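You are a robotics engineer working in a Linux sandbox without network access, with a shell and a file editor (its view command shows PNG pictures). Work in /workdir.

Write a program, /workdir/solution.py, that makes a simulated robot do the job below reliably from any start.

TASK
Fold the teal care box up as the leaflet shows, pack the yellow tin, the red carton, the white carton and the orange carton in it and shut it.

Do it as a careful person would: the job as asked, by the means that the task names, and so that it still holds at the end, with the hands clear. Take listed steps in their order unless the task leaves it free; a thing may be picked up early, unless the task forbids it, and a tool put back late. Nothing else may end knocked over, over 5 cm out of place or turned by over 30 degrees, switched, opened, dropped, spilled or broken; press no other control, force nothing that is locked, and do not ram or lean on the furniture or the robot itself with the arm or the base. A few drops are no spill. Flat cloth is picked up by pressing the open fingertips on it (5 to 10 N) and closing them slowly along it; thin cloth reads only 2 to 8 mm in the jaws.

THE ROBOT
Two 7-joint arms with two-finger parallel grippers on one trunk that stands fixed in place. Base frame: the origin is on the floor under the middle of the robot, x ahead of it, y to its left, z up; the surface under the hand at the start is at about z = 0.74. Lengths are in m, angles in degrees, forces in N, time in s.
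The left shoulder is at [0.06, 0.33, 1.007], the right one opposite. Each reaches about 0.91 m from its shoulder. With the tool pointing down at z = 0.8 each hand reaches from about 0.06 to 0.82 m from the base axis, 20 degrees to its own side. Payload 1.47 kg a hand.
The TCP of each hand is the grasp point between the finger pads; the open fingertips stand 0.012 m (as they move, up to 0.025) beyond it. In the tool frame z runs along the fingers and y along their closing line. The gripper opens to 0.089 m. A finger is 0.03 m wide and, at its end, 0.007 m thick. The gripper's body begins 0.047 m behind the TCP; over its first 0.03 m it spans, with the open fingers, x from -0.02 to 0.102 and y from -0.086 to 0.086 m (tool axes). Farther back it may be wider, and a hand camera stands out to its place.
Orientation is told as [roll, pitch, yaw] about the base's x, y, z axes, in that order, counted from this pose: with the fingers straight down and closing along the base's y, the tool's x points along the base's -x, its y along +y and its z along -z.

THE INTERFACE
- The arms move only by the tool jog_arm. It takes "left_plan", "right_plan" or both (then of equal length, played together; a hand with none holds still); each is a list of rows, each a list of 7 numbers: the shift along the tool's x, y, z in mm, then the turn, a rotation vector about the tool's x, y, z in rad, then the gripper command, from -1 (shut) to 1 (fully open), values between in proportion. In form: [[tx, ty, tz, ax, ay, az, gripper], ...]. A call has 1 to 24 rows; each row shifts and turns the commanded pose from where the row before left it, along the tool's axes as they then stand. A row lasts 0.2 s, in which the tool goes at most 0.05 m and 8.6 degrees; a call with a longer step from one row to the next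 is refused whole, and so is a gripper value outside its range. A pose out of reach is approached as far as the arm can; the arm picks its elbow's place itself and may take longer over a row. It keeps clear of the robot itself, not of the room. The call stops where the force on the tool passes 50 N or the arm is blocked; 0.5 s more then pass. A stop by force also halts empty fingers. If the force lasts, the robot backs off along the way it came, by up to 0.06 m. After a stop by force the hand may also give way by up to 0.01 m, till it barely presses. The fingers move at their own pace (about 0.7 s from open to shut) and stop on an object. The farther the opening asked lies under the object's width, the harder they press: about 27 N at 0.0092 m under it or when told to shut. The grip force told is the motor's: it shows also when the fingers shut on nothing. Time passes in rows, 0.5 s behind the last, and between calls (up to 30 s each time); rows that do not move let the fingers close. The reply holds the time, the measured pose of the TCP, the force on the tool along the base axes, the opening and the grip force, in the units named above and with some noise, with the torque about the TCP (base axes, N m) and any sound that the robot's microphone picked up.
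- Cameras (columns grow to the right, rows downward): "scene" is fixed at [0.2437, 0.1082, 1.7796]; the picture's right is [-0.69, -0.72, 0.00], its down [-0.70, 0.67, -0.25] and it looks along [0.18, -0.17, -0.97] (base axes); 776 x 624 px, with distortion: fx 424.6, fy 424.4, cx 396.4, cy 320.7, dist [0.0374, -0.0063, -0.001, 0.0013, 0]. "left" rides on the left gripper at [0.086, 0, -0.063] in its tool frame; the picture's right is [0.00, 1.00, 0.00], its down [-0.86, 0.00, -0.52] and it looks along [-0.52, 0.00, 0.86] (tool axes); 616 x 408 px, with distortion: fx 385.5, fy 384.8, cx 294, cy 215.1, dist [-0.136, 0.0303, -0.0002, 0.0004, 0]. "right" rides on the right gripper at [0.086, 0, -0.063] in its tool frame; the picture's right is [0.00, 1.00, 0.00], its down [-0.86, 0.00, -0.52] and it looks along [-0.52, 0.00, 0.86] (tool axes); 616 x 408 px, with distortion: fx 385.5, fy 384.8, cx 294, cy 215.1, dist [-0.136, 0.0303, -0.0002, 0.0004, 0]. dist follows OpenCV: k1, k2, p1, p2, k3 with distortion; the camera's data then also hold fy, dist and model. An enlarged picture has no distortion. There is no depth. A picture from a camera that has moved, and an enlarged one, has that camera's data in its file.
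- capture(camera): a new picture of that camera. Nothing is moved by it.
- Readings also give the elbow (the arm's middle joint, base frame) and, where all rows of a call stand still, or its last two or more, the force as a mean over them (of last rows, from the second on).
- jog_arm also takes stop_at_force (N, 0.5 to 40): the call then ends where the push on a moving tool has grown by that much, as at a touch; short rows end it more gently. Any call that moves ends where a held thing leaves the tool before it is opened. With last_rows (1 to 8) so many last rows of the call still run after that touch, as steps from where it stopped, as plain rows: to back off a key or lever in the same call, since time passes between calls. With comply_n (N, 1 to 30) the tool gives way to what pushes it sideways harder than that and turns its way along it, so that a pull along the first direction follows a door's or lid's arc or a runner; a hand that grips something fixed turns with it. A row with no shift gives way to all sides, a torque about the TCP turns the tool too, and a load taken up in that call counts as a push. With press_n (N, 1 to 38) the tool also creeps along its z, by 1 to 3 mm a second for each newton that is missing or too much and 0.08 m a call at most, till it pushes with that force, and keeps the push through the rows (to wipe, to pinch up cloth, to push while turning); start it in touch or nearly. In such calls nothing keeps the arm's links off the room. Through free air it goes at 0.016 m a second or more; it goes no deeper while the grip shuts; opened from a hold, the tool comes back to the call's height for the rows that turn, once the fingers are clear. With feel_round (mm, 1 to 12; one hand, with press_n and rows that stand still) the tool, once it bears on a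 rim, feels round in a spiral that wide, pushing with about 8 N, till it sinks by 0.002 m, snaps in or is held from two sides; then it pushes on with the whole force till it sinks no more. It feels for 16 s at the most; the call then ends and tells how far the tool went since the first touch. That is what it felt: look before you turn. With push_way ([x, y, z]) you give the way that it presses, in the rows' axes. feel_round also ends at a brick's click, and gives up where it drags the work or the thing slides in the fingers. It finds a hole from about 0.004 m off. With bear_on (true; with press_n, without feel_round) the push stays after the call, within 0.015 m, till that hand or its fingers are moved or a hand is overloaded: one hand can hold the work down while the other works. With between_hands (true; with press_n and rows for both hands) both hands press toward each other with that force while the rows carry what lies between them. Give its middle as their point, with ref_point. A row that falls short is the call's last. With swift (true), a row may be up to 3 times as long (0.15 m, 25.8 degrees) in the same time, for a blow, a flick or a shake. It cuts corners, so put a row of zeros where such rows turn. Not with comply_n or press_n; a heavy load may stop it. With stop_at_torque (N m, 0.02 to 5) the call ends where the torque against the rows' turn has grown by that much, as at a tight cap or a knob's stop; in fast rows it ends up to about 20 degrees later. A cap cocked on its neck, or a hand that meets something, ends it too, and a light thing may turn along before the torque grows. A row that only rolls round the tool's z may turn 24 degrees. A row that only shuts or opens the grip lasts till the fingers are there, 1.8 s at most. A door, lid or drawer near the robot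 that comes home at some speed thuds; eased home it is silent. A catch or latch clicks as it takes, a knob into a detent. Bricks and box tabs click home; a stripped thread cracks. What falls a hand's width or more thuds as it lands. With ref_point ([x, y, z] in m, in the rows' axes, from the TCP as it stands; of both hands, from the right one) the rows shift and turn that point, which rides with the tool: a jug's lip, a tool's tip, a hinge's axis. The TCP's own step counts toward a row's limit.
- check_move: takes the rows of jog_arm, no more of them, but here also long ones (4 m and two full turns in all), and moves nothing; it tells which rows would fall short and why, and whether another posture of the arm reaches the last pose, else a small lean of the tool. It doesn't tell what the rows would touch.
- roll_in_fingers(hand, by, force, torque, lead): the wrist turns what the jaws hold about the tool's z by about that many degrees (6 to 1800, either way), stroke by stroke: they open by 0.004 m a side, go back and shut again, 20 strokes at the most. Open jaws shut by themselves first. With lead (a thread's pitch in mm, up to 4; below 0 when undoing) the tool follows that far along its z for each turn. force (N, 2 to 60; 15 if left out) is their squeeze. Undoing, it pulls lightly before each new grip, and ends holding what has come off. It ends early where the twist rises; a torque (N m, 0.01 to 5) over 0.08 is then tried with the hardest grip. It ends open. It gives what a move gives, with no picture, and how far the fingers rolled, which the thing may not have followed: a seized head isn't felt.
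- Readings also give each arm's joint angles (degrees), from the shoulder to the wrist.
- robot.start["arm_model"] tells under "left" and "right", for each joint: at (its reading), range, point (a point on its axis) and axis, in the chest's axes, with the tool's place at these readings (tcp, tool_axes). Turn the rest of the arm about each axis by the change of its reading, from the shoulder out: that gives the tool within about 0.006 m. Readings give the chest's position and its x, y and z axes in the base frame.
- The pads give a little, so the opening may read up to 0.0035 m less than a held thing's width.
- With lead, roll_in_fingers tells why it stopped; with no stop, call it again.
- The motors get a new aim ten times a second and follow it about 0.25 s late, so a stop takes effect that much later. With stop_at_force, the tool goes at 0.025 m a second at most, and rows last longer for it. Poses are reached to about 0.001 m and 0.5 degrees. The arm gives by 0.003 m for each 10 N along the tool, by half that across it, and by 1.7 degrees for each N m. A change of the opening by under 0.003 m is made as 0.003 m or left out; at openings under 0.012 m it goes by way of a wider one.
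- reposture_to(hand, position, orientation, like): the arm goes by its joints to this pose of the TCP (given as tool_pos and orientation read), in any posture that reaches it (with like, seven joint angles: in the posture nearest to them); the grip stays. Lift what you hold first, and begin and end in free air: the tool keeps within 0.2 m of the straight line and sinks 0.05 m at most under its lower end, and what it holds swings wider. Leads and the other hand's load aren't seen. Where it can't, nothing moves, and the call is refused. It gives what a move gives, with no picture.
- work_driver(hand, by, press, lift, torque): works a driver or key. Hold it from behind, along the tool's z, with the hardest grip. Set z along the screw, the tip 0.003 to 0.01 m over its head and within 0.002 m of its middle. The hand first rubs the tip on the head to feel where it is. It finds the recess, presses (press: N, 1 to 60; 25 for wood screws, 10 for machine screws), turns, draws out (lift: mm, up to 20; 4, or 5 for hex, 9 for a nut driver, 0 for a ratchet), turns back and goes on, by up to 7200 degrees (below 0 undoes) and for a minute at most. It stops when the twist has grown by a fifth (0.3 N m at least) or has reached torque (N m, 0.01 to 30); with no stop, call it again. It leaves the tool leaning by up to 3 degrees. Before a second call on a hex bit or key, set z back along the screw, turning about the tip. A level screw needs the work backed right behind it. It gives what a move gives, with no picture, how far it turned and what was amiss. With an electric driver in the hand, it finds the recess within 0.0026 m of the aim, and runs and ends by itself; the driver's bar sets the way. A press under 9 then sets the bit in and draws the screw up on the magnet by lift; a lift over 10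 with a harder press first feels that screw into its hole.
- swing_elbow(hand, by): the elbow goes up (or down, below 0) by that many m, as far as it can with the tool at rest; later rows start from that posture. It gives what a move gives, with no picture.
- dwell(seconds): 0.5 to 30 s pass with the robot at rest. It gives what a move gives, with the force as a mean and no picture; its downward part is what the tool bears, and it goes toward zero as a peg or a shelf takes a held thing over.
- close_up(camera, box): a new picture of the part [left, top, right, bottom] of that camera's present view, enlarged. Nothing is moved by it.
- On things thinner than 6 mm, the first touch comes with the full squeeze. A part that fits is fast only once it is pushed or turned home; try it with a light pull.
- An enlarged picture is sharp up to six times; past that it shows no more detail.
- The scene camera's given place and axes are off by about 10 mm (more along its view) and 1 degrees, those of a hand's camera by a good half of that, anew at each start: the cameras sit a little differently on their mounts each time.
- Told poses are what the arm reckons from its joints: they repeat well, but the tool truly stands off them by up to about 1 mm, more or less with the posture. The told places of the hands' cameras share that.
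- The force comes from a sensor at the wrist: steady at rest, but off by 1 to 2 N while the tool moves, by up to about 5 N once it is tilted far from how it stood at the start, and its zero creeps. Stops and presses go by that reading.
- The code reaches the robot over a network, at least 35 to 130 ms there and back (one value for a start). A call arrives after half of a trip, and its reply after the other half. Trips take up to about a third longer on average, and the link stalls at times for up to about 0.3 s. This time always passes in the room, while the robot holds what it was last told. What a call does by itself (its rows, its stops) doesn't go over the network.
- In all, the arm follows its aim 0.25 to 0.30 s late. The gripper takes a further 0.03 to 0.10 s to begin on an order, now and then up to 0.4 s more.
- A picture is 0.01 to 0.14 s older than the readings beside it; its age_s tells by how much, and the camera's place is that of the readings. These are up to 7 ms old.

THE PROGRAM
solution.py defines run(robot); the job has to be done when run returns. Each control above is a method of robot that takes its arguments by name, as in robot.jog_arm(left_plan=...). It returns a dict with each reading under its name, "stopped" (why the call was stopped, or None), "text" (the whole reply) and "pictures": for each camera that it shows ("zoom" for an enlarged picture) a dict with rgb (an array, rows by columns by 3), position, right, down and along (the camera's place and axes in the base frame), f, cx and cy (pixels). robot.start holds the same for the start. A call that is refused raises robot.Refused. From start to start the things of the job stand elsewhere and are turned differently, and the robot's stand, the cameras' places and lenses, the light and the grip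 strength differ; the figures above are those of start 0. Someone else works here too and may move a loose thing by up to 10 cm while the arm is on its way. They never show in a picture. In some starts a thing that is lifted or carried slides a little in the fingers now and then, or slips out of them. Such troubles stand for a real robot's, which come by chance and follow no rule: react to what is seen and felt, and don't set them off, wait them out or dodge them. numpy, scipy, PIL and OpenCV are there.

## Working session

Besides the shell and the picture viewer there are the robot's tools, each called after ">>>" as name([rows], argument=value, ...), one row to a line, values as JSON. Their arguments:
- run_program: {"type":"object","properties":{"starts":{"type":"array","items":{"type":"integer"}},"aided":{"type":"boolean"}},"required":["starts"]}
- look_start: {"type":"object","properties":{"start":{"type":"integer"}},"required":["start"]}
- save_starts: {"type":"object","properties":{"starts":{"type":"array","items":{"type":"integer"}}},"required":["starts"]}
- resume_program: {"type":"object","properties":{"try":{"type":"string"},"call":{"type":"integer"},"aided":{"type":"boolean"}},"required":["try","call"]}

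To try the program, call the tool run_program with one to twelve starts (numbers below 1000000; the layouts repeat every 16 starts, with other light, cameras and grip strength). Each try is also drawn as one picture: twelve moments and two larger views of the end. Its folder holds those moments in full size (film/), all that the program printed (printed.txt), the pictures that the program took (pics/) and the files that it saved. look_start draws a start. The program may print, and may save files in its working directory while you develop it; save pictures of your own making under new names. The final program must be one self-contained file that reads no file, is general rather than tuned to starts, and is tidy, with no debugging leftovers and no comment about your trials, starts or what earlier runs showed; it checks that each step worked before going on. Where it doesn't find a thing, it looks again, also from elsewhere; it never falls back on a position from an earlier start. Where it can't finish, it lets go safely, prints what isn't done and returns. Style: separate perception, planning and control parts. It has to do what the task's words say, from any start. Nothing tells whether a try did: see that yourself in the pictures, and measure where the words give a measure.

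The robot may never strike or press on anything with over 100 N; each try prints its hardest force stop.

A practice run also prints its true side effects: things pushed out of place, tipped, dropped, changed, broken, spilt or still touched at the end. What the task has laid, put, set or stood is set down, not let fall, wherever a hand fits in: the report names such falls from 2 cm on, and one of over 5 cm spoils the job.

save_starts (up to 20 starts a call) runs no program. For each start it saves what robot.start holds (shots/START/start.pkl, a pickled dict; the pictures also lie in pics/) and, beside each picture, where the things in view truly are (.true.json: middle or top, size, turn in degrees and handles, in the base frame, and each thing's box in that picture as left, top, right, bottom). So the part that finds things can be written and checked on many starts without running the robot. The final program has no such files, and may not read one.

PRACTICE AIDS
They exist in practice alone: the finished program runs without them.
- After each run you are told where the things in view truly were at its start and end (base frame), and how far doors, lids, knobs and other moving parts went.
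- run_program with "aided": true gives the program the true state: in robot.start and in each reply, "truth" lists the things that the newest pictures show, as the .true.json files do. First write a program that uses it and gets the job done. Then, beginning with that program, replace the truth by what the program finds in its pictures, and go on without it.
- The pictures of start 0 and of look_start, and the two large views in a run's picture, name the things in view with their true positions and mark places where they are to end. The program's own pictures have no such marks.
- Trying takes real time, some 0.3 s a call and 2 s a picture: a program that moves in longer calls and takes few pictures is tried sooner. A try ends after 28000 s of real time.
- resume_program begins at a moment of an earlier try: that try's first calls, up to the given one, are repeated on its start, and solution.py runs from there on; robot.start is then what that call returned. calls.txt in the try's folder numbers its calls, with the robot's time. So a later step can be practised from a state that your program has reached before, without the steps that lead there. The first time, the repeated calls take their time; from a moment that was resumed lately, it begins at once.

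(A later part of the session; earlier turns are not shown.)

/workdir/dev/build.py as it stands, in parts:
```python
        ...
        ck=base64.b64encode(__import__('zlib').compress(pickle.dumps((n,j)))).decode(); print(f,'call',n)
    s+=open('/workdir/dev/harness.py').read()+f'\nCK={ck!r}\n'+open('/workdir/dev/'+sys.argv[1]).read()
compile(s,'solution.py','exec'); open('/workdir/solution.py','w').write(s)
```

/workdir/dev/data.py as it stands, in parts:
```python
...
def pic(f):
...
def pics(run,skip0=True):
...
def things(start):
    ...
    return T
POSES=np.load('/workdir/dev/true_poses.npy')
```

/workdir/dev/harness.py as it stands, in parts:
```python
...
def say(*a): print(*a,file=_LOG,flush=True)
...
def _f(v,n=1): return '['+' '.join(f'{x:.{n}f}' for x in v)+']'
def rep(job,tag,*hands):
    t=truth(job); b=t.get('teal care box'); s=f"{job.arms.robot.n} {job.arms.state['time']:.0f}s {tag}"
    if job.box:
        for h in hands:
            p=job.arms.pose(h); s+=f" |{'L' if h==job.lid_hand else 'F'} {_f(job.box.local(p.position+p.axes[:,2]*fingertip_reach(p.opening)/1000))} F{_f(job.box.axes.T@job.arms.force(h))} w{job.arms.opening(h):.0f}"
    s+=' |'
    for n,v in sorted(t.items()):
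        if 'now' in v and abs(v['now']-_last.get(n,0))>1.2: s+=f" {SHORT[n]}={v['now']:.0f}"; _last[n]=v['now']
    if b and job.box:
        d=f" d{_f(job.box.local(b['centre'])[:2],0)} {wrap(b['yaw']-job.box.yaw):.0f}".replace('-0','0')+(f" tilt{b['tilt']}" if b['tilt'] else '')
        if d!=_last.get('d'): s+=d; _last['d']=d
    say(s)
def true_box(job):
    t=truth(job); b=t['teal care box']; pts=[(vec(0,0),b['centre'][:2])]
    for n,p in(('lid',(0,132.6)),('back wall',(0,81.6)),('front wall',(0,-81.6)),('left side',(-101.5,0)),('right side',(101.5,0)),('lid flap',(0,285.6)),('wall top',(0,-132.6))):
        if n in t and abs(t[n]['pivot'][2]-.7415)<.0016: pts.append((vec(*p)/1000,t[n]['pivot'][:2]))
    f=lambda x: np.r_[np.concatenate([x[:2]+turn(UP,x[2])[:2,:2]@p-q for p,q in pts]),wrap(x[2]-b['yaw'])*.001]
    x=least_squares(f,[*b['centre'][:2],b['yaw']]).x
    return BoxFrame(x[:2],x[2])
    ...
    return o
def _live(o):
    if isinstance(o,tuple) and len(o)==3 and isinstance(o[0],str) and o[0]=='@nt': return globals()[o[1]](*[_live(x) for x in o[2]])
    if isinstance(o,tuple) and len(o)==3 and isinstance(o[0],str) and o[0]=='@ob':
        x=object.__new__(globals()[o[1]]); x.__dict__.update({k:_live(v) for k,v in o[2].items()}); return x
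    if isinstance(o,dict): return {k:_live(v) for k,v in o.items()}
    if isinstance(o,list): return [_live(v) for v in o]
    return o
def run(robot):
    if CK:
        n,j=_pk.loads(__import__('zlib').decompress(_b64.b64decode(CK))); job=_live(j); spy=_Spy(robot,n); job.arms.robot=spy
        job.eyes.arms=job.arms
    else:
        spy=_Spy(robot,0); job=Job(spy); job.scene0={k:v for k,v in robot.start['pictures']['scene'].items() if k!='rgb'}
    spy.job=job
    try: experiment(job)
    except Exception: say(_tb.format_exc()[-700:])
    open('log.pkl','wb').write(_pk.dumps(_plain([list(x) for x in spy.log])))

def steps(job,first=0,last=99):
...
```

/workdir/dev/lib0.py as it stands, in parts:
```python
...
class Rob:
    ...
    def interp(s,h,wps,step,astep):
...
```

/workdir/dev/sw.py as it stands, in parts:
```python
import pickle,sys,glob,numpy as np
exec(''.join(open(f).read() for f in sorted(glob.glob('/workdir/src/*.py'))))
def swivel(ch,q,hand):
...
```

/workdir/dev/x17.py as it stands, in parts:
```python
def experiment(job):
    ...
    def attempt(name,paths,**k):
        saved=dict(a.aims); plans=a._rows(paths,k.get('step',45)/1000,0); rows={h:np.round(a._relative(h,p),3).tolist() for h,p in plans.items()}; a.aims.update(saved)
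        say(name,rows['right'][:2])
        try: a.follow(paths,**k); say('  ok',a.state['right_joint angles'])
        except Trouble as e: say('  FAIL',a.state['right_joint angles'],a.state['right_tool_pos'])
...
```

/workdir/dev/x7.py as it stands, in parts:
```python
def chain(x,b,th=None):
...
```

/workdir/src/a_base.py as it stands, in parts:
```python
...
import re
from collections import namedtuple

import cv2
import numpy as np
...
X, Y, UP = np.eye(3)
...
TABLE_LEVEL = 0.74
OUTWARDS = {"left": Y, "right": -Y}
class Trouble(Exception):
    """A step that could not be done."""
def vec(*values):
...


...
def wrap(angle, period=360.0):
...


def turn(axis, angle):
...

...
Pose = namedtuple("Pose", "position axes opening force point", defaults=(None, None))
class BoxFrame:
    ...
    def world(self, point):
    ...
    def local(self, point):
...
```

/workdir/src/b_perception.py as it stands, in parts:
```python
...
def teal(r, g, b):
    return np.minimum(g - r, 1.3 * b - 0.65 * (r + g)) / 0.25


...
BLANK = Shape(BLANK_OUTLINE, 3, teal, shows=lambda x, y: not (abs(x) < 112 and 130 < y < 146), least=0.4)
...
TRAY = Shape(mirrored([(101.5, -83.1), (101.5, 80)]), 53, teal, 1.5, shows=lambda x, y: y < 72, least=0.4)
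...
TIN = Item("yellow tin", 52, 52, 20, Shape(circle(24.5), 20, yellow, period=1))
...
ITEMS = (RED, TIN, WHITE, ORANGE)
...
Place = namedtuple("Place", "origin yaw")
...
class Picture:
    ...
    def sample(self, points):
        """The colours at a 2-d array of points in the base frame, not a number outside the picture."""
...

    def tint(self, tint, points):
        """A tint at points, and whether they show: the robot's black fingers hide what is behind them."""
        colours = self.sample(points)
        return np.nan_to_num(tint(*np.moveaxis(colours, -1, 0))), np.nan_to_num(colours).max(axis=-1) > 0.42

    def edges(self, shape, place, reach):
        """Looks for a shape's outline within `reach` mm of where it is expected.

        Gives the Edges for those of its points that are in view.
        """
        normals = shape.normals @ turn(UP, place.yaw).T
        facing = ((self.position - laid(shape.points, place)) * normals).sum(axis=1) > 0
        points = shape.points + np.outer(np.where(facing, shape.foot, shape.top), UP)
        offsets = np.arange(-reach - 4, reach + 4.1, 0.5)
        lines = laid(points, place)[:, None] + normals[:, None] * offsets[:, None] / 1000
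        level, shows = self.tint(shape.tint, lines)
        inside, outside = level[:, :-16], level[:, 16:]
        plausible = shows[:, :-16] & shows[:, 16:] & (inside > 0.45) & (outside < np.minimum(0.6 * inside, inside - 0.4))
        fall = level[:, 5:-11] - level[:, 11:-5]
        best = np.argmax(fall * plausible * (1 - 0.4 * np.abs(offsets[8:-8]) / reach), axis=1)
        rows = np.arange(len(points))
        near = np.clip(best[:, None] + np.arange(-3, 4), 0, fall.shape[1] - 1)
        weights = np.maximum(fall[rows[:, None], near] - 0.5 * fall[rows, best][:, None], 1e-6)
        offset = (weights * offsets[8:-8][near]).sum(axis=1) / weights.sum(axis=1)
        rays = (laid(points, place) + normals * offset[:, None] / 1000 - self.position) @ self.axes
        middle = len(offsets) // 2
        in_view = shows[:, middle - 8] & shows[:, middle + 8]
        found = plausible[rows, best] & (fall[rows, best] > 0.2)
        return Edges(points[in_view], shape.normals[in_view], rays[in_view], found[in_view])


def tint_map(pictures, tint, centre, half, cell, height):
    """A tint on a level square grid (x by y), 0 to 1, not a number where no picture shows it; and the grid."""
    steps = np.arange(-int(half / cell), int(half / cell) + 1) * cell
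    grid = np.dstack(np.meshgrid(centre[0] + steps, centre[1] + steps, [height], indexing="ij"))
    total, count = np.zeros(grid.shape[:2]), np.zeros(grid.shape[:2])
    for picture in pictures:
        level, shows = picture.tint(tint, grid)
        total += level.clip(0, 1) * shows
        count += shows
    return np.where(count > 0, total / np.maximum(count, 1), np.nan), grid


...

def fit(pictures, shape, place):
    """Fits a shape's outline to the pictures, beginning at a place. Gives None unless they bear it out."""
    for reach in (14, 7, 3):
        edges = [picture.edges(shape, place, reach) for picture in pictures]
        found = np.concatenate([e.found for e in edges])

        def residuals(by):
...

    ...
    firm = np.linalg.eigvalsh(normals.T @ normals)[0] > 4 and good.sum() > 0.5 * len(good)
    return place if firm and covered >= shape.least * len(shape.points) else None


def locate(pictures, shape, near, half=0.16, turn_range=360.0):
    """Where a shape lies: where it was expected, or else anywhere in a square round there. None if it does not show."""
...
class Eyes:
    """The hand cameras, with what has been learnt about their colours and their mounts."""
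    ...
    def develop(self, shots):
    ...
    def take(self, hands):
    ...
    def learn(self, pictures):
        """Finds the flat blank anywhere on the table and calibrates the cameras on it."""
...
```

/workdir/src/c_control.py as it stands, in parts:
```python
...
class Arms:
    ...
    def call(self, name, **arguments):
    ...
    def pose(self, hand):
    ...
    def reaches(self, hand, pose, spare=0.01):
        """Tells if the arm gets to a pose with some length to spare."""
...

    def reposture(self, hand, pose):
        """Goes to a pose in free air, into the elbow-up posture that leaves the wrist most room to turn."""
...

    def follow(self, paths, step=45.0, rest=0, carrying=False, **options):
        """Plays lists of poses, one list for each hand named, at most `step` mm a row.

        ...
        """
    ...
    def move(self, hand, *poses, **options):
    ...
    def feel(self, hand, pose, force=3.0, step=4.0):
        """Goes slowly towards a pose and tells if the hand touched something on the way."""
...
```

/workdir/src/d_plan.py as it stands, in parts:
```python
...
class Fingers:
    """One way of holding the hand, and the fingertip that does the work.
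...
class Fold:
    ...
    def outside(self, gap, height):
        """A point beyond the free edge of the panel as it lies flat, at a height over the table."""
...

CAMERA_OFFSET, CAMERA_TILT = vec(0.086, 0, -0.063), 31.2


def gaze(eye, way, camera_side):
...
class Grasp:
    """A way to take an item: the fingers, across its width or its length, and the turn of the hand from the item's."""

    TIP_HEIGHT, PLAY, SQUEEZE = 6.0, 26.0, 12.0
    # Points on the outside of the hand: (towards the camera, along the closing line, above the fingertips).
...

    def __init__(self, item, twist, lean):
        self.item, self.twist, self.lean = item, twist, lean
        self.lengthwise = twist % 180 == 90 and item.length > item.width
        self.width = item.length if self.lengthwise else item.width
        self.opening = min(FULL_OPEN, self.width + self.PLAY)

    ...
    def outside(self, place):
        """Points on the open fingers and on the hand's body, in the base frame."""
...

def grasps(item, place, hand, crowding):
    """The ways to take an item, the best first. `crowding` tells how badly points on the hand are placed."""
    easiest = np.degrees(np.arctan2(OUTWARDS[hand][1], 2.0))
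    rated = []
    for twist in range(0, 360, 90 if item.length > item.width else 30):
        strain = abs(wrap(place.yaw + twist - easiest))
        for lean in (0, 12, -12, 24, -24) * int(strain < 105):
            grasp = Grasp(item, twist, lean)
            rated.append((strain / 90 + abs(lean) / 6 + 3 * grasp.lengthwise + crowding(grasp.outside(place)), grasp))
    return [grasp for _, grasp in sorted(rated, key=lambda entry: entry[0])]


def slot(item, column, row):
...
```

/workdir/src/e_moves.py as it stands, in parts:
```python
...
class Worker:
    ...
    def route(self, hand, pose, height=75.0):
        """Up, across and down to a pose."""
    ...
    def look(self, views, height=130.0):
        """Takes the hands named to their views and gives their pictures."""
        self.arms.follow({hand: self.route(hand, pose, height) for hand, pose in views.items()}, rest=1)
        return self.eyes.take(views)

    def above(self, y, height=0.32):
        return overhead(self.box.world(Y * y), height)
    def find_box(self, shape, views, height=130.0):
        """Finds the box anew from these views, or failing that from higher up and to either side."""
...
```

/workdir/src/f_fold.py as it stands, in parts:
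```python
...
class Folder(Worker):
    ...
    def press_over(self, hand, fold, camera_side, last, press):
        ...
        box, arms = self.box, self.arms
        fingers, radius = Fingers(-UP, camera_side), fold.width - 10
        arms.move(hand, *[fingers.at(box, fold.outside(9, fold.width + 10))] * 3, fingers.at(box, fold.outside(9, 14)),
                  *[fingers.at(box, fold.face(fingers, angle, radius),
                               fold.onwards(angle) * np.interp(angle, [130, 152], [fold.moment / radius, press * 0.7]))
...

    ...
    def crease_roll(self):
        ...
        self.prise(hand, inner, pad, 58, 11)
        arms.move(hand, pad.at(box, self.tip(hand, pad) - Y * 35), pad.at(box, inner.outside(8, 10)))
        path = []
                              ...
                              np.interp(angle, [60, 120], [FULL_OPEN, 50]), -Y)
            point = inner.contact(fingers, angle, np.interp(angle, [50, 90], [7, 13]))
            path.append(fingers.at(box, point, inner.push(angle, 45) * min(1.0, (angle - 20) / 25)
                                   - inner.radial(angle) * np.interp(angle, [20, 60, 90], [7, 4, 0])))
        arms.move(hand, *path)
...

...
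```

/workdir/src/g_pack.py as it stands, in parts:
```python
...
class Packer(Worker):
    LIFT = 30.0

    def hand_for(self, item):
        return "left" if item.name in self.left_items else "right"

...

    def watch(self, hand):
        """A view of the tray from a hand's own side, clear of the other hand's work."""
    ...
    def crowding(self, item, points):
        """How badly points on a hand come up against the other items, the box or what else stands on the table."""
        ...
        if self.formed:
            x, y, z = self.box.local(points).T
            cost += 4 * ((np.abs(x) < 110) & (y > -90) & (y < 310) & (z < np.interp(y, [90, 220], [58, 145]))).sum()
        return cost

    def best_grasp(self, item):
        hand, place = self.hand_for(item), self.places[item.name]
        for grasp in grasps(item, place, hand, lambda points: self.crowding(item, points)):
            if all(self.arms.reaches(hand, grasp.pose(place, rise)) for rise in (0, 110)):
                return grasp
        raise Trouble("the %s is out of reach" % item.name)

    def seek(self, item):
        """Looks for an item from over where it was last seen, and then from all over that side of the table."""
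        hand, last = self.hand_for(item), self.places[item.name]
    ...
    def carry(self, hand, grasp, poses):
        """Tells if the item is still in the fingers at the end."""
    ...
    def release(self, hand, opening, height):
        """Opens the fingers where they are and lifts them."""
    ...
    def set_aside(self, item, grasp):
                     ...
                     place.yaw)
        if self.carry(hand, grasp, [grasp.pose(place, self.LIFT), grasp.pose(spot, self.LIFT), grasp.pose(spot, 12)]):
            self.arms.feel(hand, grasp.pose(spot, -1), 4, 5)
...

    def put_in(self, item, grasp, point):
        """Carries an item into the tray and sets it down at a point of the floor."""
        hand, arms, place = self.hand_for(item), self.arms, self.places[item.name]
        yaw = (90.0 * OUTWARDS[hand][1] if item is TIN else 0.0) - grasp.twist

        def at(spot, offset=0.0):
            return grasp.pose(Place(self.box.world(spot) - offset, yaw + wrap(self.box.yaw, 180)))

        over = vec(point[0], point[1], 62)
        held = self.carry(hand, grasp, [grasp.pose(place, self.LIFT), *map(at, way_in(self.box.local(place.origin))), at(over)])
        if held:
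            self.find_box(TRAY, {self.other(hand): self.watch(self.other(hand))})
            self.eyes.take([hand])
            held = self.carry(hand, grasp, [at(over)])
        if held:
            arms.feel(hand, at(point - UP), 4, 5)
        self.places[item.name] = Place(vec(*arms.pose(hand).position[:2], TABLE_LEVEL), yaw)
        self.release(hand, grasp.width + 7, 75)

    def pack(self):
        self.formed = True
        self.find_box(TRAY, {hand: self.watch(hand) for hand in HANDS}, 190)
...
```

View /tmp/a.png

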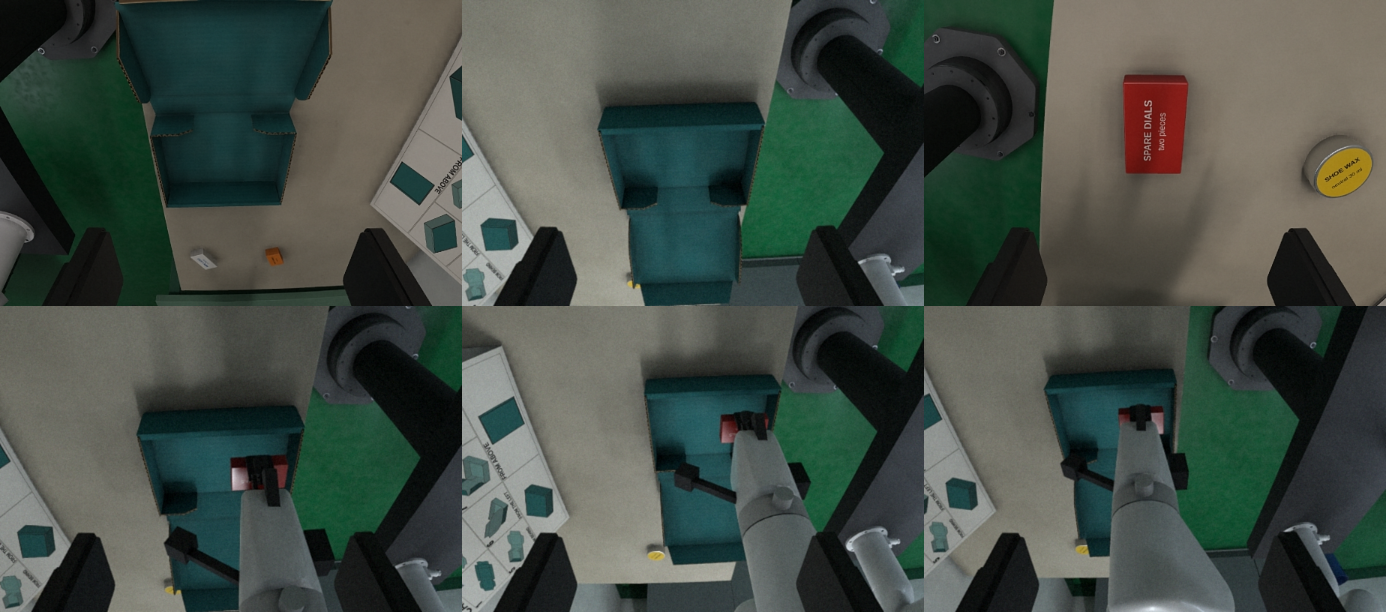

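```bash
cd /workdir; cat > dev/off.py <<'E'
import pickle,sys,glob,numpy as np,json
sys.path.insert(0,'/workdir/dev')
from data import pic
exec(''.join(open(f).read() for f in sorted(glob.glob('/workdir/src/*.py'))))
_s=open('/workdir/dev/harness.py').read(); exec(_s[_s.index('def _live'):_s.index('def run(')])
np.set_printoptions(precision=2,suppress=True,linewidth=170)
def ck(run,name):
    n,j=pickle.load(open(glob.glob(f'/workdir/runs/{run}*/ck_{name}.pkl')[0],'rb')); return _live(j)
def files(run): return sorted(glob.glob(f'/workdir/runs/{run}*/pics/*_[lr]*.png'))
def load(job,f):
    d=pic(f); return job.eyes.develop([(d['hand'],d)])[0]
E
cat > /tmp/t.py <<'E'
exec(open('/workdir/dev/off.py').read())
for run in('064_start19','064_start24'):
  job=ck(run,'s8')
  for f in files(run)[-6:]:
    p=load(job,f); e=p.edges(TRAY,job.box,7); r=fit([p],TRAY,job.box)
    print(f[-14:],len(TRAY.points),len(e.found),e.found.sum(),[int(e.found[(e.normals[:,:2]==n).all(axis=1)].sum()) for n in((1,0),(-1,0),(0,-1))],r and (job.box.local(r.origin),r.yaw))
  p=load(job,files(run)[-3])
  print(p.sample(job.box.world(np.array([[(0,-83,z) for z in(40,20,8,3)]+[(0,y,0) for y in(-86,-90,-100)]])))[0].tolist())
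E
python3 /tmp/t.py | sed -E 's/([0-9]\.[0-9]{2})[0-9]+/\1/g'
```

```text
s/206_left.png 86 57 57 [23, 0, 34] (array([-1.39,  0.08,  0.  ]), np.float64(1.44))
/207_right.png 86 25 25 [24, 1, 0] None
s/209_left.png 86 0 0 [0, 0, 0] None
/217_right.png 86 35 27 [24, 3, 0] None
/219_right.png 86 39 16 [16, 0, 0] None
/221_right.png 86 23 23 [23, 0, 0] None
[[0.07, 0.30, 0.34], [0.06, 0.26, 0.28], [0.05, 0.19, 0.20], [0.06, 0.14, 0.17], [0.26, 0.28, 0.27], [0.32, 0.34, 0.33], [0.39, 0.41, 0.41]]
s/194_left.png 86 55 55 [20, 1, 34] (array([-1.87,  0.37,  0.  ]), np.float64(0.13))
/195_right.png 86 24 24 [23, 1, 0] None
s/197_left.png 86 0 0 [0, 0, 0] None
/204_right.png 86 29 22 [18, 1, 3] None
/207_right.png 86 25 11 [9, 1, 1] None
/209_right.png 86 20 19 [16, 1, 2] None
[[0.15, 0.42, 0.47], [0.13, 0.37, 0.41], [0.11, 0.31, 0.34], [0.12, 0.31, 0.33], [0.32, 0.34, 0.33], [0.41, 0.41, 0.40], [0.51, 0.51, 0.50]]
```

```bash
cd /workdir; cat > dev/ed.py <<'E'
def sub(f,a,b):
    f='/workdir/src/'+[x for x in __import__('os').listdir('/workdir/src') if x.startswith(f)][0]
    s=open(f).read(); assert s.count(a)==1,(f,a,s.count(a)); open(f,'w').write(s.replace(a,b))
def subdef(f,name,new):
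    """replace a def (method or function) by name"""
    import re
    f='/workdir/src/'+[x for x in __import__('os').listdir('/workdir/src') if x.startswith(f)][0]
    L=open(f).read().split('\n'); i=[k for k,l in enumerate(L) if re.match(r'\s*def %s\('%name,l)]; assert len(i)==1,(name,i); i=i[0]
    ind=len(L[i])-len(L[i].lstrip()); j=i+1
    while j<len(L) and (not L[j].strip() or len(L[j])-len(L[j].lstrip())>ind): j+=1
    while not L[j-1].strip(): j-=1
    L[i:j]=new.strip('\n').split('\n') if new else []
    open(f,'w').write('\n'.join(L))
E
cp -r src bak/src_064; cat dev/t1.py | head -30; time python3 dev/t1.py 2>&1 | tail -12 | cut -c1-250
python3 - <<'E'
exec(open('/workdir/dev/ed.py').read())
sub('b','''    return np.minimum(g - r, 1.3 * b - 0.65 * (r + g)) / 0.25
''','''    return np.minimum(g - r, 1.3 * b - 0.65 * (r + g)) / np.minimum(0.25, 0.42 * g + 0.03)
''')
subdef('b','tint','''
    def tint(self, tint, points):
        """A tint at points, and whether they show: the robot's black fingers hide what is behind them."""
        colours = self.sample(points)
        level = tint(*np.moveaxis(colours, -1, 0))
        return level, (colours.max(axis=-1) > 0.42) | (level > 0.6) & (np.ptp(colours, axis=-1) > 0.08)
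''')
sub('b','''        plausible = shows[:, :-16] & shows[:, 16:] & (inside > 0.45) & (outside < np.minimum(0.6 * inside, inside - 0.4))
        fall = level[:, 5:-11] - level[:, 11:-5]
''','''        plausible = shows[:, :-16] & (inside > 0.45) & (outside < np.minimum(0.6 * inside, inside - 0.4))
        fall = np.nan_to_num(level[:, 5:-11] - level[:, 11:-5])
''')
sub('b','''shows[:, middle - 8] & shows[:, middle + 8]''','''shows[:, middle - 8] & np.isfinite(level[:, middle + 8])''')
sub('b','''        total += level.clip(0, 1) * shows
''','''        total += np.where(shows, level.clip(0, 1), 0)
''')
E
python3 dev/t1.py 2>&1 | tail -12 | cut -c1-250;python3 /tmp/t.py | grep png
```

```text
import sys,time; sys.path.insert(0,'/workdir/dev')
from data import *
exec(''.join(open(f).read() for f in sorted(glob.glob('/workdir/src/*.py'))))
np.set_printoptions(precision=1,suppress=True,linewidth=170)
def survey(run,use=None):
    D=pics(run); D=D if use is None else [D[i] for i in use]
    cast={h:colour_cast([d['rgb'] for d in D if d['hand']==h]) for h in HANDS}
    return [Picture(d,d['hand'],cast[d['hand']]) for d in D]
if __name__=='__main__':
  for s in range(16,24):
    T=things(s); tp=POSES[s%16]; t0=time.time()
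    P=survey(f'059_start{s}',eval(sys.argv[1]))
    c=search(P,BLANK,(.55,0),.35,.74); t1=time.time()
    pl,err=calibrate(P,c[0]); t2=time.time()
    d=lambda pl:np.r_[(pl.origin[:2]-tp[:2])*1000,wrap(pl.yaw-np.degrees(tp[2]))]
    out=f'{s} coarse {d(c[0])} cal {d(pl)} L{err["left"]} R{err["right"]} edge {table_edge(P,.74):.3f}\n     '
    for it in ITEMS:
        cs=search(P[:2],it.shape,(.58,0),.65,.74); f=[fit(P[:2],it.shape,x) for x in cs]; t=T[it.name]
        out+=f' {it.name[:3]} '+','.join('-' if p is None else str(np.r_[(p.origin[:2]-t['centre'][:2])*1000,wrap(p.yaw-t['yaw'],it.shape.period)]) for p in f)
    print(out,f't {t1-t0:.1f} {t2-t1:.1f} {time.time()-t2:.1f}')
Traceback (most recent call last):
  File "/workdir/dev/t1.py", line 12, in <module>
    P=survey(f'059_start{s}',eval(sys.argv[1]))
                                  ~~~~~~~~^^^
IndexError: list index out of range
Traceback (most recent call last):
  File "/workdir/dev/t1.py", line 12, in <module>
    P=survey(f'059_start{s}',eval(sys.argv[1]))
                                  ~~~~~~~~^^^
IndexError: list index out of range
s/206_left.png 86 78 78 [26, 18, 34] (array([-1.42,  0.43,  0.  ]), np.float64(1.291291761764582))
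/207_right.png 86 80 80 [26, 20, 34] (array([-0.15,  1.64,  0.  ]), np.float64(1.4364409246963235))
s/209_left.png 86 0 0 [0, 0, 0] None
/217_right.png 86 86 80 [26, 20, 34] (array([-3.38,  0.04,  0.  ]), np.float64(2.1052132351073056))
/219_right.png 86 86 72 [26, 12, 34] (array([-3.99, -0.13,  0.  ]), np.float64(2.0701227465989973))
/221_right.png 86 79 79 [24, 21, 34] (array([-3.47,  0.1 ,  0.  ]), np.float64(1.987461636020042))
s/194_left.png 86 85 85 [25, 26, 34] (array([1.93, 2.82, 0.  ]), np.float64(0.2830815698151019))
/195_right.png 86 82 82 [26, 22, 34] (array([-1.09,  0.07,  0.  ]), np.float64(-0.10279172625411416))
s/197_left.png 86 0 0 [0, 0, 0] None
/204_right.png 86 83 77 [23, 20, 34] (array([-3.32, -1.43,  0.  ]), np.float64(0.23282464743686915))
/207_right.png 86 85 71 [25, 12, 34] (array([-2.89, -1.6 ,  0.  ]), np.float64(0.11143126640759562))
/209_right.png 86 79 79 [22, 23, 34] (array([ 1.9 , -1.61,  0.  ]), np.float64(-0.0959881052175354))
real	0m0.463s
user	0m0.577s
sys	0m0.071s
```

```bash
cd /workdir; ls runs/064_start19/pics | tail -5; cat > dev/t3.py <<'E'
exec(open('/workdir/dev/off.py').read())
from data import pics,things,POSES
from multiprocessing import Pool
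def one(run):
    s=int(run.split('start')[1]); D=pics(run)[:8]; eyes=Eyes(None); P=eyes.develop([(d['hand'],d) for d in D]); pl=eyes.learn(P); tp=POSES[s%16]; T=things(s)
    if pl is None: return f'{run} NO BLANK'
    o=f'{run} blank {np.r_[(pl.origin[:2]-tp[:2])*1000,wrap(pl.yaw-np.degrees(tp[2]))].round(1)}'
    for it in ITEMS:
        p=locate(P,it.shape,Place(vec(.58,0,TABLE_LEVEL),0.),.7); t=T[it.name]
        o+=f' {it.name[:3]} '+('-' if p is None else str(np.r_[(p.origin[:2]-t['centre'][:2])*1000,wrap(p.yaw-t['yaw'],it.shape.period)].round(0)))
    return o
if __name__=='__main__':
    for o in Pool(4).map(one,sys.argv[1:]): print(o)
E
nproc; time python3 dev/t3.py 059_start{16..23} 064_start{16,19,24,25}
```

```text
217_right.png
219_right.json
219_right.png
221_right.json
221_right.png
2
059_start16 blank [-0.7  0.9  0.1] red [-1.  1.  1.] yel [-0.  1. -0.] whi [-0. -0.  0.] ora [-1.  0. -0.]
059_start17 blank [0.6 0.5 0. ] red [-0.  1.  0.] yel [ 1.  1. -0.] whi [ 1.  1. -0.] ora [ 1.  1. -0.]
059_start18 blank [0.5 0.4 0.1] red [1. 0. 0.] yel [ 1. -0.  0.] whi [0. 1. 0.] ora [ 1.  1. -0.]
059_start19 blank [0.8 0.6 0.1] red [-1. -1.  0.] yel [-0. -0.  0.] whi [1. 1. 0.] ora [1. 1. 0.]
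059_start20 blank [ 0.4 -1.1 -0. ] red [1. 0. 0.] yel [ 1. -1.  0.] whi [-1. -1.  0.] ora [-1. -1. -0.]
059_start21 blank [-0.7  0.1 -0.1] red [ 1. -1. -0.] yel [1. 0. 0.] whi [-1.  1.  0.] ora [-1.  0. -0.]
059_start22 blank [-0.5 -0.1  0.1] red [0. 1. 0.] yel [-1.  1.  0.] whi [-1. -1. -0.] ora [ 0. -0.  0.]
059_start23 blank [-0.3 -0.7  0. ] red [ 0. -1.  0.] yel [-0. -0. -0.] whi [-1. -0.  0.] ora [ 0. -1. -0.]
064_start16 blank [-0.6  0.8  0.1] red [-1.  1.  1.] yel [-0.  1.  0.] whi [-0. -1.  0.] ora [-1.  0. -0.]
064_start19 blank [0.4 0.5 0. ] red [-1. -0.  0.] yel [-1.  0. -0.] whi [0. 1. 0.] ora [ 0.  1. -0.]
064_start24 blank [-0.7  0.3 -0. ] red [-0.  1. -0.] yel [-1.  1.  0.] whi [-1. -1.  0.] ora [-0. -0.  0.]
064_start25 blank [0.6 1.3 0.1] red [ 0.  1. -0.] yel [2. 2. 0.] whi [ 2.  2. -0.] ora [1. 2. 0.]
real	0m34.025s
user	1m4.908s
sys	0m1.074s
```

```bash
cd /workdir
python3 - <<'E'
exec(open('/workdir/dev/ed.py').read())
sub('f','''pad.at(box, inner.outside(8, 10)))''','''pad.at(box, inner.outside(8, 4)))''')
sub('f','''np.interp(angle, [50, 90], [7, 13]))''','''np.interp(angle, [20, 90, 130], [15, 8, 11]))''')
sub('f','''np.interp(angle, [20, 60, 90], [7, 4, 0])''','''np.interp(angle, [20, 60], [4, 0])''')
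sub('c','''    def follow(self, paths''','''    def raise_elbow(self, hand):
        """Brings back an elbow that has wandered sideways; close to the body the tool would otherwise run jerkily."""
        if abs(self.state[hand + "_joint angles"][2]) > 30:
            self.call("swing_elbow", hand=hand, by=0.2)

    def follow(self, paths''')
sub('f','''        fingers, radius = Fingers(-UP, camera_side), fold.width - 10
''','''        fingers, radius = Fingers(-UP, camera_side), fold.width - 10
        arms.raise_elbow(hand)
''')
sub('e','''        self.arms.follow({hand: self.route(hand, pose, height) for hand, pose in views.items()}, rest=1)
''','''        self.arms.follow({hand: self.route(hand, pose, height) for hand, pose in views.items()}, rest=1)
        for hand in views:
            self.arms.raise_elbow(hand)
''')
sub('dev'[:0]+'b','''def fit(pictures, shape, place):
    """Fits a shape's outline to the pictures, beginning at a place. Gives None unless they bear it out."""
''','''def fit(pictures, shape, place, least=None):
    """Fits a shape's outline to the pictures, beginning at a place. Gives None unless they bear it out."""
''')
sub('b','covered >= shape.least * len','covered >= (least or shape.least) * len')
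subdef('d','way_in','''
def in_tray(points):
    """Tells for points in the box's frame if they are within the tray's walls."""
    return (np.abs(points[..., 0]) < 98) & (np.abs(points[..., 1] - 1.65) < 73)


def way_in(start):
    """Points (box's frame, height of the item's underside) that lead low round the raised lid and up to the tray,
    and points that lead from there over its wall."""
    if in_tray(start):
        return [vec(start[0], start[1], OVER_WALL)], []
    if start[1] > 0:
        return [vec(150, np.clip(start[1], 130, 400), LIFT), vec(165, 130, LIFT)], [vec(150, 100, OVER_WALL)]
    x = np.clip(start[0], -60, 160)
    return [vec(x, -150, LIFT)], [vec(x, -140, OVER_WALL)]
''')
sub('d','''CAMERA_OFFSET, CAMERA_TILT = vec(0.086, 0, -0.063), 31.2
''','''CAMERA_OFFSET, CAMERA_TILT = vec(0.086, 0, -0.063), 31.2
LIFT, OVER_WALL = 25.0, 64.0   # how high (mm) an item is carried over the table and over the tray's wall
''')
sub('d','''TIP_HEIGHT, PLAY, SQUEEZE = 6.0, 26.0, 12.0''','''TIP_HEIGHT, SQUEEZE = 6.0, 12.0''')
sub('d','''twist, lean):
        self.item''','''twist, lean, play):
        self.item''')
sub('d','self.width + self.PLAY','self.width + play')
subdef('d','grasps','''
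def grasps(item, place, hand, crowding):
    """The ways to take an item, the best first. `crowding` tells how badly points on the hand are placed."""
    easiest = np.degrees(np.arctan2(OUTWARDS[hand][1], 2.0))
    rated = []
    for twist in range(0, 360, 90 if item.length > item.width else 30):
        strain = abs(wrap(place.yaw + twist - easiest))
        for lean, play in product((0, 12, -12, 24, -24) * int(strain < 105), (26, 10)):
            grasp = Grasp(item, twist, lean, play)
            rated.append((strain / 90 + abs(lean) / 6 + 3 * grasp.lengthwise + 20 / play + crowding(grasp.outside(place)), grasp))
    return [grasp for _, grasp in sorted(rated, key=lambda entry: entry[0])]
''')
sub('a','''from collections import namedtuple
''','''from collections import namedtuple
from itertools import product
''')
sub('g','''    LIFT = 30.0

''','')
sub('g','''            x, y, z = self.box.local(points).T
            cost += 4 * ((np.abs(x) < 110) & (y > -90) & (y < 310) & (z < np.interp(y, [90, 220], [58, 145]))).sum()
''','''            local = self.box.local(points)
            x, y, z = local.T
            low = (np.abs(x) < 110) & (y > -90) & (y < 310) & (z < np.interp(y, [110, 220], [58, 145]))
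            cost += 4 * (low & ~in_tray(local)).sum()
''')
subdef('g','best_grasp','''
    def best_grasp(self, item):
        hand, place = self.hand_for(item), self.places[item.name]
        walled_in = self.formed and in_tray(self.box.local(place.origin))
        for grasp in grasps(item, place, hand, lambda points: self.crowding(item, points)):
            if (grasp.plain or not walled_in) and all(self.arms.reaches(hand, grasp.pose(place, rise)) for rise in (0, 110)):
                return grasp
        raise Trouble("the %s is out of reach" % item.name)
''')
sub('g','[grasp.pose(place, self.LIFT), grasp.pose(spot, self.LIFT),','[grasp.pose(place, LIFT), grasp.pose(spot, LIFT),')
subdef('g','put_in','''
    def put_in(self, item, grasp, point):
        """Carries an item up to the tray, looks how it lies in the fingers, and sets it down at a point of the floor."""
        hand, arms, place = self.hand_for(item), self.arms, self.places[item.name]
        yaw = (90.0 * OUTWARDS[hand][1] if item is TIN else 0.0) - grasp.twist

        def at(spot):
            return Place(self.box.world(spot), yaw + wrap(self.box.yaw, 180))

        approach, entry = way_in(self.box.local(place.origin))
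        if self.carry(hand, grasp, [grasp.pose(place, LIFT), *(grasp.pose(at(spot)) for spot in approach)]):
            meant, other = at(approach[-1]), self.other(hand)
            self.find_box(TRAY, {other: self.watch(other)}, 190)
            slid = (fit(self.eyes.take([hand]), item.shape, meant, 0.25) or meant).origin - meant.origin
            point = point - slid @ self.box.axes * 1000
            if self.carry(hand, grasp, [grasp.pose(at(spot)) for spot in (*entry, vec(point[0], point[1], OVER_WALL))]):
                arms.feel(hand, grasp.pose(at(point - UP)), 4, 5)
        self.places[item.name] = Place(vec(*arms.pose(hand).position[:2], TABLE_LEVEL), yaw)
        self.release(hand, grasp.width + 7, 75)
        self.look({hand: self.above(0)}, 190)
''')
E
cat > dev/rest.py <<'E'
def experiment(job): steps(job,FIRST,LAST)
E
cat > dev/go <<'E'
#!/bin/bash
# go RUN first [last] : build to resume after checkpoint s<first>
cd /workdir; echo "def experiment(job): steps(job,$2,${3:-99})" > dev/rest.py; python3 dev/build.py rest.py $1 s$2
E
chmod +x dev/go
python3 - <<'E'
s=open('/workdir/dev/harness.py').read()
s=s.replace("""    say(s)
def true_box""","""    for h in hands:
        for it in ITEMS:
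            if it.name in t and tag.startswith(('carry','feel','release','take')):
                p=job.arms.pose(h); d=(np.array(t[it.name]['centre'])-p.position)@p.axes*1000
                if np.linalg.norm(d)<70: s+=f" {it.name[:3]}{_f(d,0)}"+(f"tilt{t[it.name]['tilt']}" if t[it.name].get('tilt') else '')
    say(s)
def true_box""")
open('/workdir/dev/harness.py','w').write(s)
E
dev/go 064_start19 8
```

```text
/workdir/runs/064_start19/ck_s8.pkl call 170
```

>>> resume_program(try="064_start19", call=170, aided=true)

```text
start 19: the program ran to its end; ended at 337 s after 11 calls; force stops 0; side effects: care dials is still touched; picture: runs/065_start19/film.png
truly, at the start (base frame, m): teal care box middle [0.612, -0.19, 0.741], turned 3.0 degrees; yellow tin middle [0.72, 0.224, 0.75], turned 55.0 degrees; teal care box inside top [0.612, -0.188, 0.743], turned 3.0 degrees; red carton middle [0.524, 0.265, 0.75], turned 102.0 degrees; white carton middle [0.505, -0.397, 0.749], turned 117.0 degrees; orange carton middle [0.712, -0.453, 0.75], turned 111.0 degrees; teal care box left front ear middle [0.491, -0.303, 0.741], turned to -0.0 degrees (shut 90.0, open 0.0); teal care box left side middle [0.485, -0.196, 0.741], turned to 0.0 degrees (shut 90.0, open 0.0); teal care box wall top middle [0.619, -0.326, 0.741], turned to -0.0 degrees (shut 90.0, open 0.0); teal care box inner wall middle [0.62, -0.354, 0.741], turned to -0.0 degrees (shut 90.0, open 0.0); teal care box front wall middle [0.617, -0.297, 0.741], turned to -0.0 degrees (shut 90.0, open 0.0); teal care box left lid wing middle [0.485, 0.017, 0.741], turned to 0.0 degrees (shut 90.0, open 0.0); teal care box left back ear middle [0.48, -0.089, 0.741], turned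 to 0.0 degrees (shut 90.0, open 0.0); teal care box lid middle [0.602, 0.019, 0.741], turned to 0.0 degrees (shut 90.0, open 0.0); teal care box lid flap middle [0.597, 0.117, 0.741], turned to 0.0 degrees (shut 90.0, open 0.0); teal care box back wall middle [0.607, -0.083, 0.741], turned to -0.0 degrees (shut 90.0, open 0.0)
truly, at the end (base frame, m): teal care box middle [0.571, -0.096, 0.741], turned 1.0 degrees; yellow tin middle [0.689, 0.339, 0.75], turned 55.0 degrees; teal care box inside top [0.571, -0.094, 0.743], turned 1.0 degrees; red carton middle [0.727, 0.05, 0.775], turned 2.0 degrees; white carton middle [0.53, -0.461, 0.749], turned 117.0 degrees; teal care box right lid wing middle [0.663, 0.096, 0.818], turned to 91.7 degrees (shut 90.0, open 0.0); teal care box right back ear middle [0.642, -0.016, 0.767], turned to 90.4 degrees (shut 90.0, open 0.0); teal care box right side middle [0.673, -0.093, 0.767], turned to 89.4 degrees (shut 90.0, open 0.0); teal care box lid middle [0.566, 0.1, 0.799], turned to -0.7 degrees (shut 90.0, open 0.0); teal care box back wall middle [0.568, 0.009, 0.753], turned to 27.0 degrees (shut 90.0, open 0.0); teal care box lid flap middle [0.565, 0.174, 0.853], turned to 49.2 degrees (shut 90.0, open 0.0); teal care box left back ear middle [0.496, -0.019, 0.767], turned to 88.9 degrees (shut 90.0, open 0.0); teal care box left lid wing middle [0.47, 0.092, 0.818], turned to 91.2 degrees (shut 90.0, open 0.0); leaflet middle [0.988, -0.034, 0.873], turned -90.0 degrees; teal care box wall top middle [0.573, -0.174, 0.793], turned to 87.6 degrees (shut 90.0, open 0.0); teal care box inner wall middle [0.573, -0.17, 0.768], turned to 91.6 degrees (shut 90.0, open 0.0)
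truly, parts that move: teal care box left front ear turns from 90 (shut) to 0 (open) degrees: -0 at the start, -78.6 to 147 on the way, 89.6 at the end; teal care box left side turns from 90 (shut) to 0 (open) degrees: 0 at the start, 0 to 161.3 on the way, 89.6 at the end; teal care box wall top turns from 90 (shut) to 0 (open) degrees: -0 at the start, -0.2 to 106.7 on the way, 87.6 at the end; teal care box inner wall turns from 90 (shut) to 0 (open) degrees: -0 at the start, -0 to 110.3 on the way, 91.6 at the end; teal care box front wall turns from 90 (shut) to 0 (open) degrees: -0 at the start, -0.1 to 90.6 on the way, 89.4 at the end; teal care box left lid wing turns from 90 (shut) to 0 (open) degrees: 0 at the start, 0 to 172 on the way, 91.2 at the end; teal care box left back ear turns from 90 (shut) to 0 (open) degrees: 0 at the start, -78.6 to 172 on the way, 88.9 at the end; teal care box lid turns from 90 (shut) to 0 (open) degrees: 0 at the start, -0.7 to 0.2 on the way, -0.7 at the end
```

```bash
cd /workdir; dev/lg 065 . | grep -v -E 'look<take|take<pack|release' | sed 's/<[a-z_]*//'; dev/go 064_start16 4
```

```text
171 323s look |L [-2.7 228.8 315.3] F[-0.1 0 0.1] w89 |F [2.5 -190.4 283.4] F[-0.2 0 0.3] w89 | bw=27 fw=89 iw=92 lfe=90 lw=91 flap=49 rfe=90 rw=92 wt=88 d[1 -1] 0
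172 324s raise_elbow |L [-2.7 228.6 315.2] F[-0.2 0 0.1] w89 |
   ! ['left hand out of reach, approached as far as the arm can: row 1']
173 324s raise_elbow |F [2.5 -190.2 283.3] F[-0.2 0 0.4] w89 |
   ! ['right hand out of reach, approached as far as the arm can: row 1']
179 330s feel |L [-30 434.7 11.6] F[-0.2 -0.2 0.1] w68 | red[-0 2 21]
181 337s carry |L [163.1 139.9 32.8] F[-0.4 -0.6 -0.4] w41 | lbe=89 rbe=90 red[-1 -0 21]tilt1
   ! ['left hand out of reach, approached as far as the arm can: row 24 (row 24: the arm is stretched; short by 0.009 m and 0 degrees)']
ion.py", line 1387, in put_in
    if self.carry(hand, grasp, [grasp.pose(place, LIFT), *(grasp.pose(at(spot)) for spot in approach)]):
       ~~~~~~~~~~^^^^^^^^^^^^^^^^^^^^^^^^^^^^^^^^^^^^^^^^^^^^^^^^^^^^^^^^^^^^^^^^^^^^^^^^^^^^^^^^^^^^^^
  File "solution.py", line 1356, in carry
    self.arms.move(hand, *poses, step=30, rest=1, carrying=True)
    ~~~~~~~~~~~~~~^^^^^^^^^^^^^^^^^^^^^^^^^^^^^^^^^^^^^^^^^^^^^^
  File "solution.py", line 605, in move
    return self.follow({hand: poses}, **options)
           ~~~~~~~~~~~^^^^^^^^^^^^^^^^^^^^^^^^^^
  File "solution.py", line 579, in follow
    raise Trouble("a pose was out of the arm's reach")
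>.Trouble: a pose was out of the arm's reach
/workdir/runs/064_start16/ck_s4.pkl call 116
```

```bash
cd /workdir; python3 - <<'E'
import pickle,numpy as np
L=pickle.load(open(f'runs/065_start19/log.pkl','rb'))
for e in L[:3]:
    s=e[3]; print(e[0],s['time'],s['left_joint angles'],s['left_elbow'],s['right_joint angles'],s['right_elbow'])
exec(open('/workdir/dev/ed.py').read())
sub('c','''    def reposture(self''','''    def within_reach(self, hand, pose):
        """The pose, or the same a little higher and leaning away from the shoulder as far as it takes to get there."""
        axis = np.cross(pose.position - self.chain[hand].points[1], UP)
        leaned = (Pose(pose.position + UP * lean / 1500, turn(axis, lean) @ pose.axes, pose.opening) for lean in (0, 6, 12, 18))
        return next((other for other in leaned if self.reaches(hand, other)), pose)

    def reposture(self''')
sub('d','''[vec(150, np.clip(start[1], 130, 400), LIFT), vec(165, 130, LIFT)], [vec(150, 100, OVER_WALL)]''','''[vec(155, max(start[1], 230), LIFT), vec(155, 230, LIFT)], [vec(155, 130, LIFT), vec(150, 75, OVER_WALL)]''')
sub('g','''self.arms.move(hand, *poses, step=30''','''self.arms.move(hand, *(self.arms.within_reach(hand, pose) for pose in poses), step=30''')
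E
cat > dev/x18.py <<'E'
def experiment(job):
    a=job.arms; R=a.robot.r; h='right'
    def show(r): say(r['time'],r['right_joint angles'],r['right_elbow'],r['right_tool_pos'],r['text'].split('\n')[0][:90],[l for l in r['text'].split('\n') if 'reach' in l or 'elbow ' in l])
    show(R.dwell(seconds=.5))
    for by in (.003,.003,.005,.01,.02,-.01,-.03,.02,.05):
        try: say(by); show(R.swing_elbow(hand=h,by=by))
        except Exception as e: say(e)
E
python3 dev/build.py x18.py 064_start25 s2 064_start25 57
```

```text
171 322.6 [-18.5, 9.3, 38.2, 93.4, 5.9, 74.0, 107.7] [0.1539, 0.3271, 1.2899] [36.4, 10.3, -40.5, 96.1, 18.4, 78.3, 82.4] [0.154, -0.3031, 1.2882]
172 323.5 [-18.5, 9.3, 38.2, 93.4, 5.9, 74.0, 107.6] [0.154, 0.3271, 1.2891] [36.4, 10.3, -40.5, 96.1, 18.4, 78.3, 82.4] [0.154, -0.3031, 1.2882]
173 324.3 [-18.5, 9.3, 38.2, 93.4, 5.9, 74.0, 107.6] [0.154, 0.3271, 1.2891] [36.4, 10.3, -40.5, 96.1, 18.4, 78.3, 82.4] [0.154, -0.3031, 1.2882]
/workdir/runs/064_start25/ck_s2.pkl call 57
```

>>> resume_program(try="064_start25", call=57)

```text
start 25: the program ran to its end; ended at 106 s after 10 calls; force stops 0; side effects: care box is still touched; picture: runs/066_start25/film.png
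truly, at the start (base frame, m): teal care box middle [0.392, -0.059, 0.741], turned 13.0 degrees; yellow tin middle [0.447, 0.395, 0.75], turned 1.0 degrees; teal care box inside top [0.391, -0.058, 0.743], turned 13.0 degrees; red carton middle [0.465, 0.306, 0.75], turned -135.0 degrees; white carton middle [0.415, -0.505, 0.749], turned 161.0 degrees; orange carton middle [0.557, -0.384, 0.75], turned -154.0 degrees; teal care box right lid wing middle [0.459, 0.174, 0.741], turned to 0.0 degrees (shut 90.0, open 0.0); teal care box lid middle [0.346, 0.145, 0.741], turned to -0.0 degrees (shut 90.0, open 0.0); teal care box right back ear middle [0.492, 0.073, 0.741], turned to 0.0 degrees (shut 90.0, open 0.0); teal care box back wall middle [0.368, 0.045, 0.741], turned to -0.0 degrees (shut 90.0, open 0.0); teal care box wall top middle [0.421, -0.192, 0.741], turned to -0.0 degrees (shut 90.0, open 0.0); teal care box front wall middle [0.415, -0.164, 0.741], turned to -0.0 degrees (shut 90.0, open 0.0); teal care box inner wall middle [0.428, -0.22, 0.741], turned to -0.0 degrees (shut 90.0, open 0.0); teal care box lid flap middle [0.324, 0.24, 0.741], turned to 0.0 degrees (shut 90.0, open 0.0); teal care box right front ear middle [0.539, -0.136, 0.741], turned to -0.0 degrees (shut 90.0, open 0.0); teal care box left front ear middle [0.291, -0.192, 0.741], turned to -0.0 degrees (shut 90.0, open 0.0)
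truly, at the end (base frame, m): teal care box middle [0.373, -0.051, 0.741], turned 0.0 degrees; yellow tin middle [0.447, 0.395, 0.75], turned 1.0 degrees; teal care box inside top [0.373, -0.05, 0.743], turned 0.0 degrees; red carton middle [0.57, 0.38, 0.75], turned -135.0 degrees; white carton middle [0.415, -0.505, 0.749], turned 161.0 degrees; orange carton middle [0.557, -0.384, 0.75], turned -154.0 degrees; teal care box left side middle [0.254, -0.052, 0.761], turned to 47.9 degrees (shut 90.0, open 0.0); teal care box back wall middle [0.372, 0.056, 0.742], turned to 0.3 degrees (shut 90.0, open 0.0); teal care box left front ear middle [0.255, -0.16, 0.76], turned to 0.0 degrees (shut 90.0, open 0.0); teal care box right side middle [0.477, -0.051, 0.767], turned to 83.0 degrees (shut 90.0, open 0.0); teal care box left back ear middle [0.253, 0.055, 0.76], turned to 0.1 degrees (shut 90.0, open 0.0); teal care box right back ear middle [0.494, 0.051, 0.765], turned to -37.0 degrees (shut 90.0, open 0.0); teal care box front wall middle [0.373, -0.159, 0.742], turned to 0.1 degrees (shut 90.0, open 0.0); teal care box lid middle [0.371, 0.158, 0.742], turned to -0.3 degrees (shut 90.0, open 0.0); teal care box wall top middle [0.374, -0.188, 0.742], turned to -0.3 degrees (shut 90.0, open 0.0); teal care box right front ear middle [0.495, -0.152, 0.765], turned to -37.0 degrees (shut 90.0, open 0.0)
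truly, parts that move: teal care box right lid wing turns from 90 (shut) to 0 (open) degrees: 0 at the start, 0 to 0.1 on the way, 0.1 at the end; teal care box lid turns from 90 (shut) to 0 (open) degrees: -0 at the start, -0.3 to -0 on the way, -0.3 at the end; teal care box right back ear turns from 90 (shut) to 0 (open) degrees: 0 at the start, -77.9 to 0.1 on the way, -37 at the end; teal care box back wall turns from 90 (shut) to 0 (open) degrees: -0 at the start, -0 to 0.3 on the way, 0.3 at the end; teal care box wall top turns from 90 (shut) to 0 (open) degrees: -0 at the start, -0.3 to -0 on the way, -0.3 at the end; teal care box front wall turns from 90 (shut) to 0 (open) degrees: -0 at the start, -0 to 0.3 on the way, 0.1 at the end; teal care box inner wall turns from 90 (shut) to 0 (open) degrees: -0 at the start, -0 to 0.3 on the way, 0.3 at the end; teal care box lid flap turns from 90 (shut) to 0 (open) degrees: 0 at the start, -0.1 to 0 on the way, -0 at the end
```

```bash
cd /workdir; W=260 dev/lg 066 .
```

```text
95.3 [-5.7, -18.7, 63.3, 155.6, 25.5, 33.5, 124.4] [0061, -0.276, 1.292] [0.2687, 0611, 0.8154] time: 95.3 []
0.003
96.3 [-5.7, -18.7, 63.3, 155.6, 25.5, 33.4, 124.4] [007, -0.2761, 1.2918] [0.2687, 0611, 0.8154] time: 96.3 []
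0.003
97.2 [-5.7, -18.7, 63.3, 155.6, 25.5, 33.4, 124.4] [007, -0.2761, 1.2918] [0.2687, 0611, 0.8154] time: 97.2 []
0.005
98.2 [-5.7, -18.7, 63.3, 155.6, 25.5, 33.4, 124.4] [007, -0.2761, 1.2918] [0.2687, 0611, 0.8154] time: 98.2 []
0.01
99.3 [2.4, -15.0, 54.1, 156.1, 17.7, 31.9, 130.1] [0.012, -0.289, 1.298] [0.2689, 0609, 0.8154] time: 99.3 []
0.02
100.6 [23.0, -10.9, 31.8, 156.5, 5.6, 30.6, 138.9] [0.039, -0.309, 1.303] [0.2689, 061, 0.8154] time: 100.6 []
01
101.9 [4.0, -14.5, 52.4, 156.1, 16.6, 31.7, 130.9] [0.0151, -0.2911, 1.299] [0.2689, 0608, 0.8155] time: 101.9 []
03
103.2 [-16.5, -28.8, 75.3, 154.0, 41.5, 39.4, 112.7] [0501, -0.2439, 1.27] [0.2688, 0608, 0.8154] time: 103.2 []
0.02
104.4 [-10.0, -21.6, 68.1, 155.1, 30.7, 35.0, 120.6] [0199, -0.266, 1.2869] [0.2687, 061, 0.8154] time: 104.4 []
0.05
105.8 [16.8, -11.7, 38.4, 156.5, 8.6, 30.8, 136.7] [0.0321, -0.304, 1.3019] [0.269, 0611, 0.8155] time: 105.8 ['right hand out of reach, approached as far as the arm can: row 1']
```

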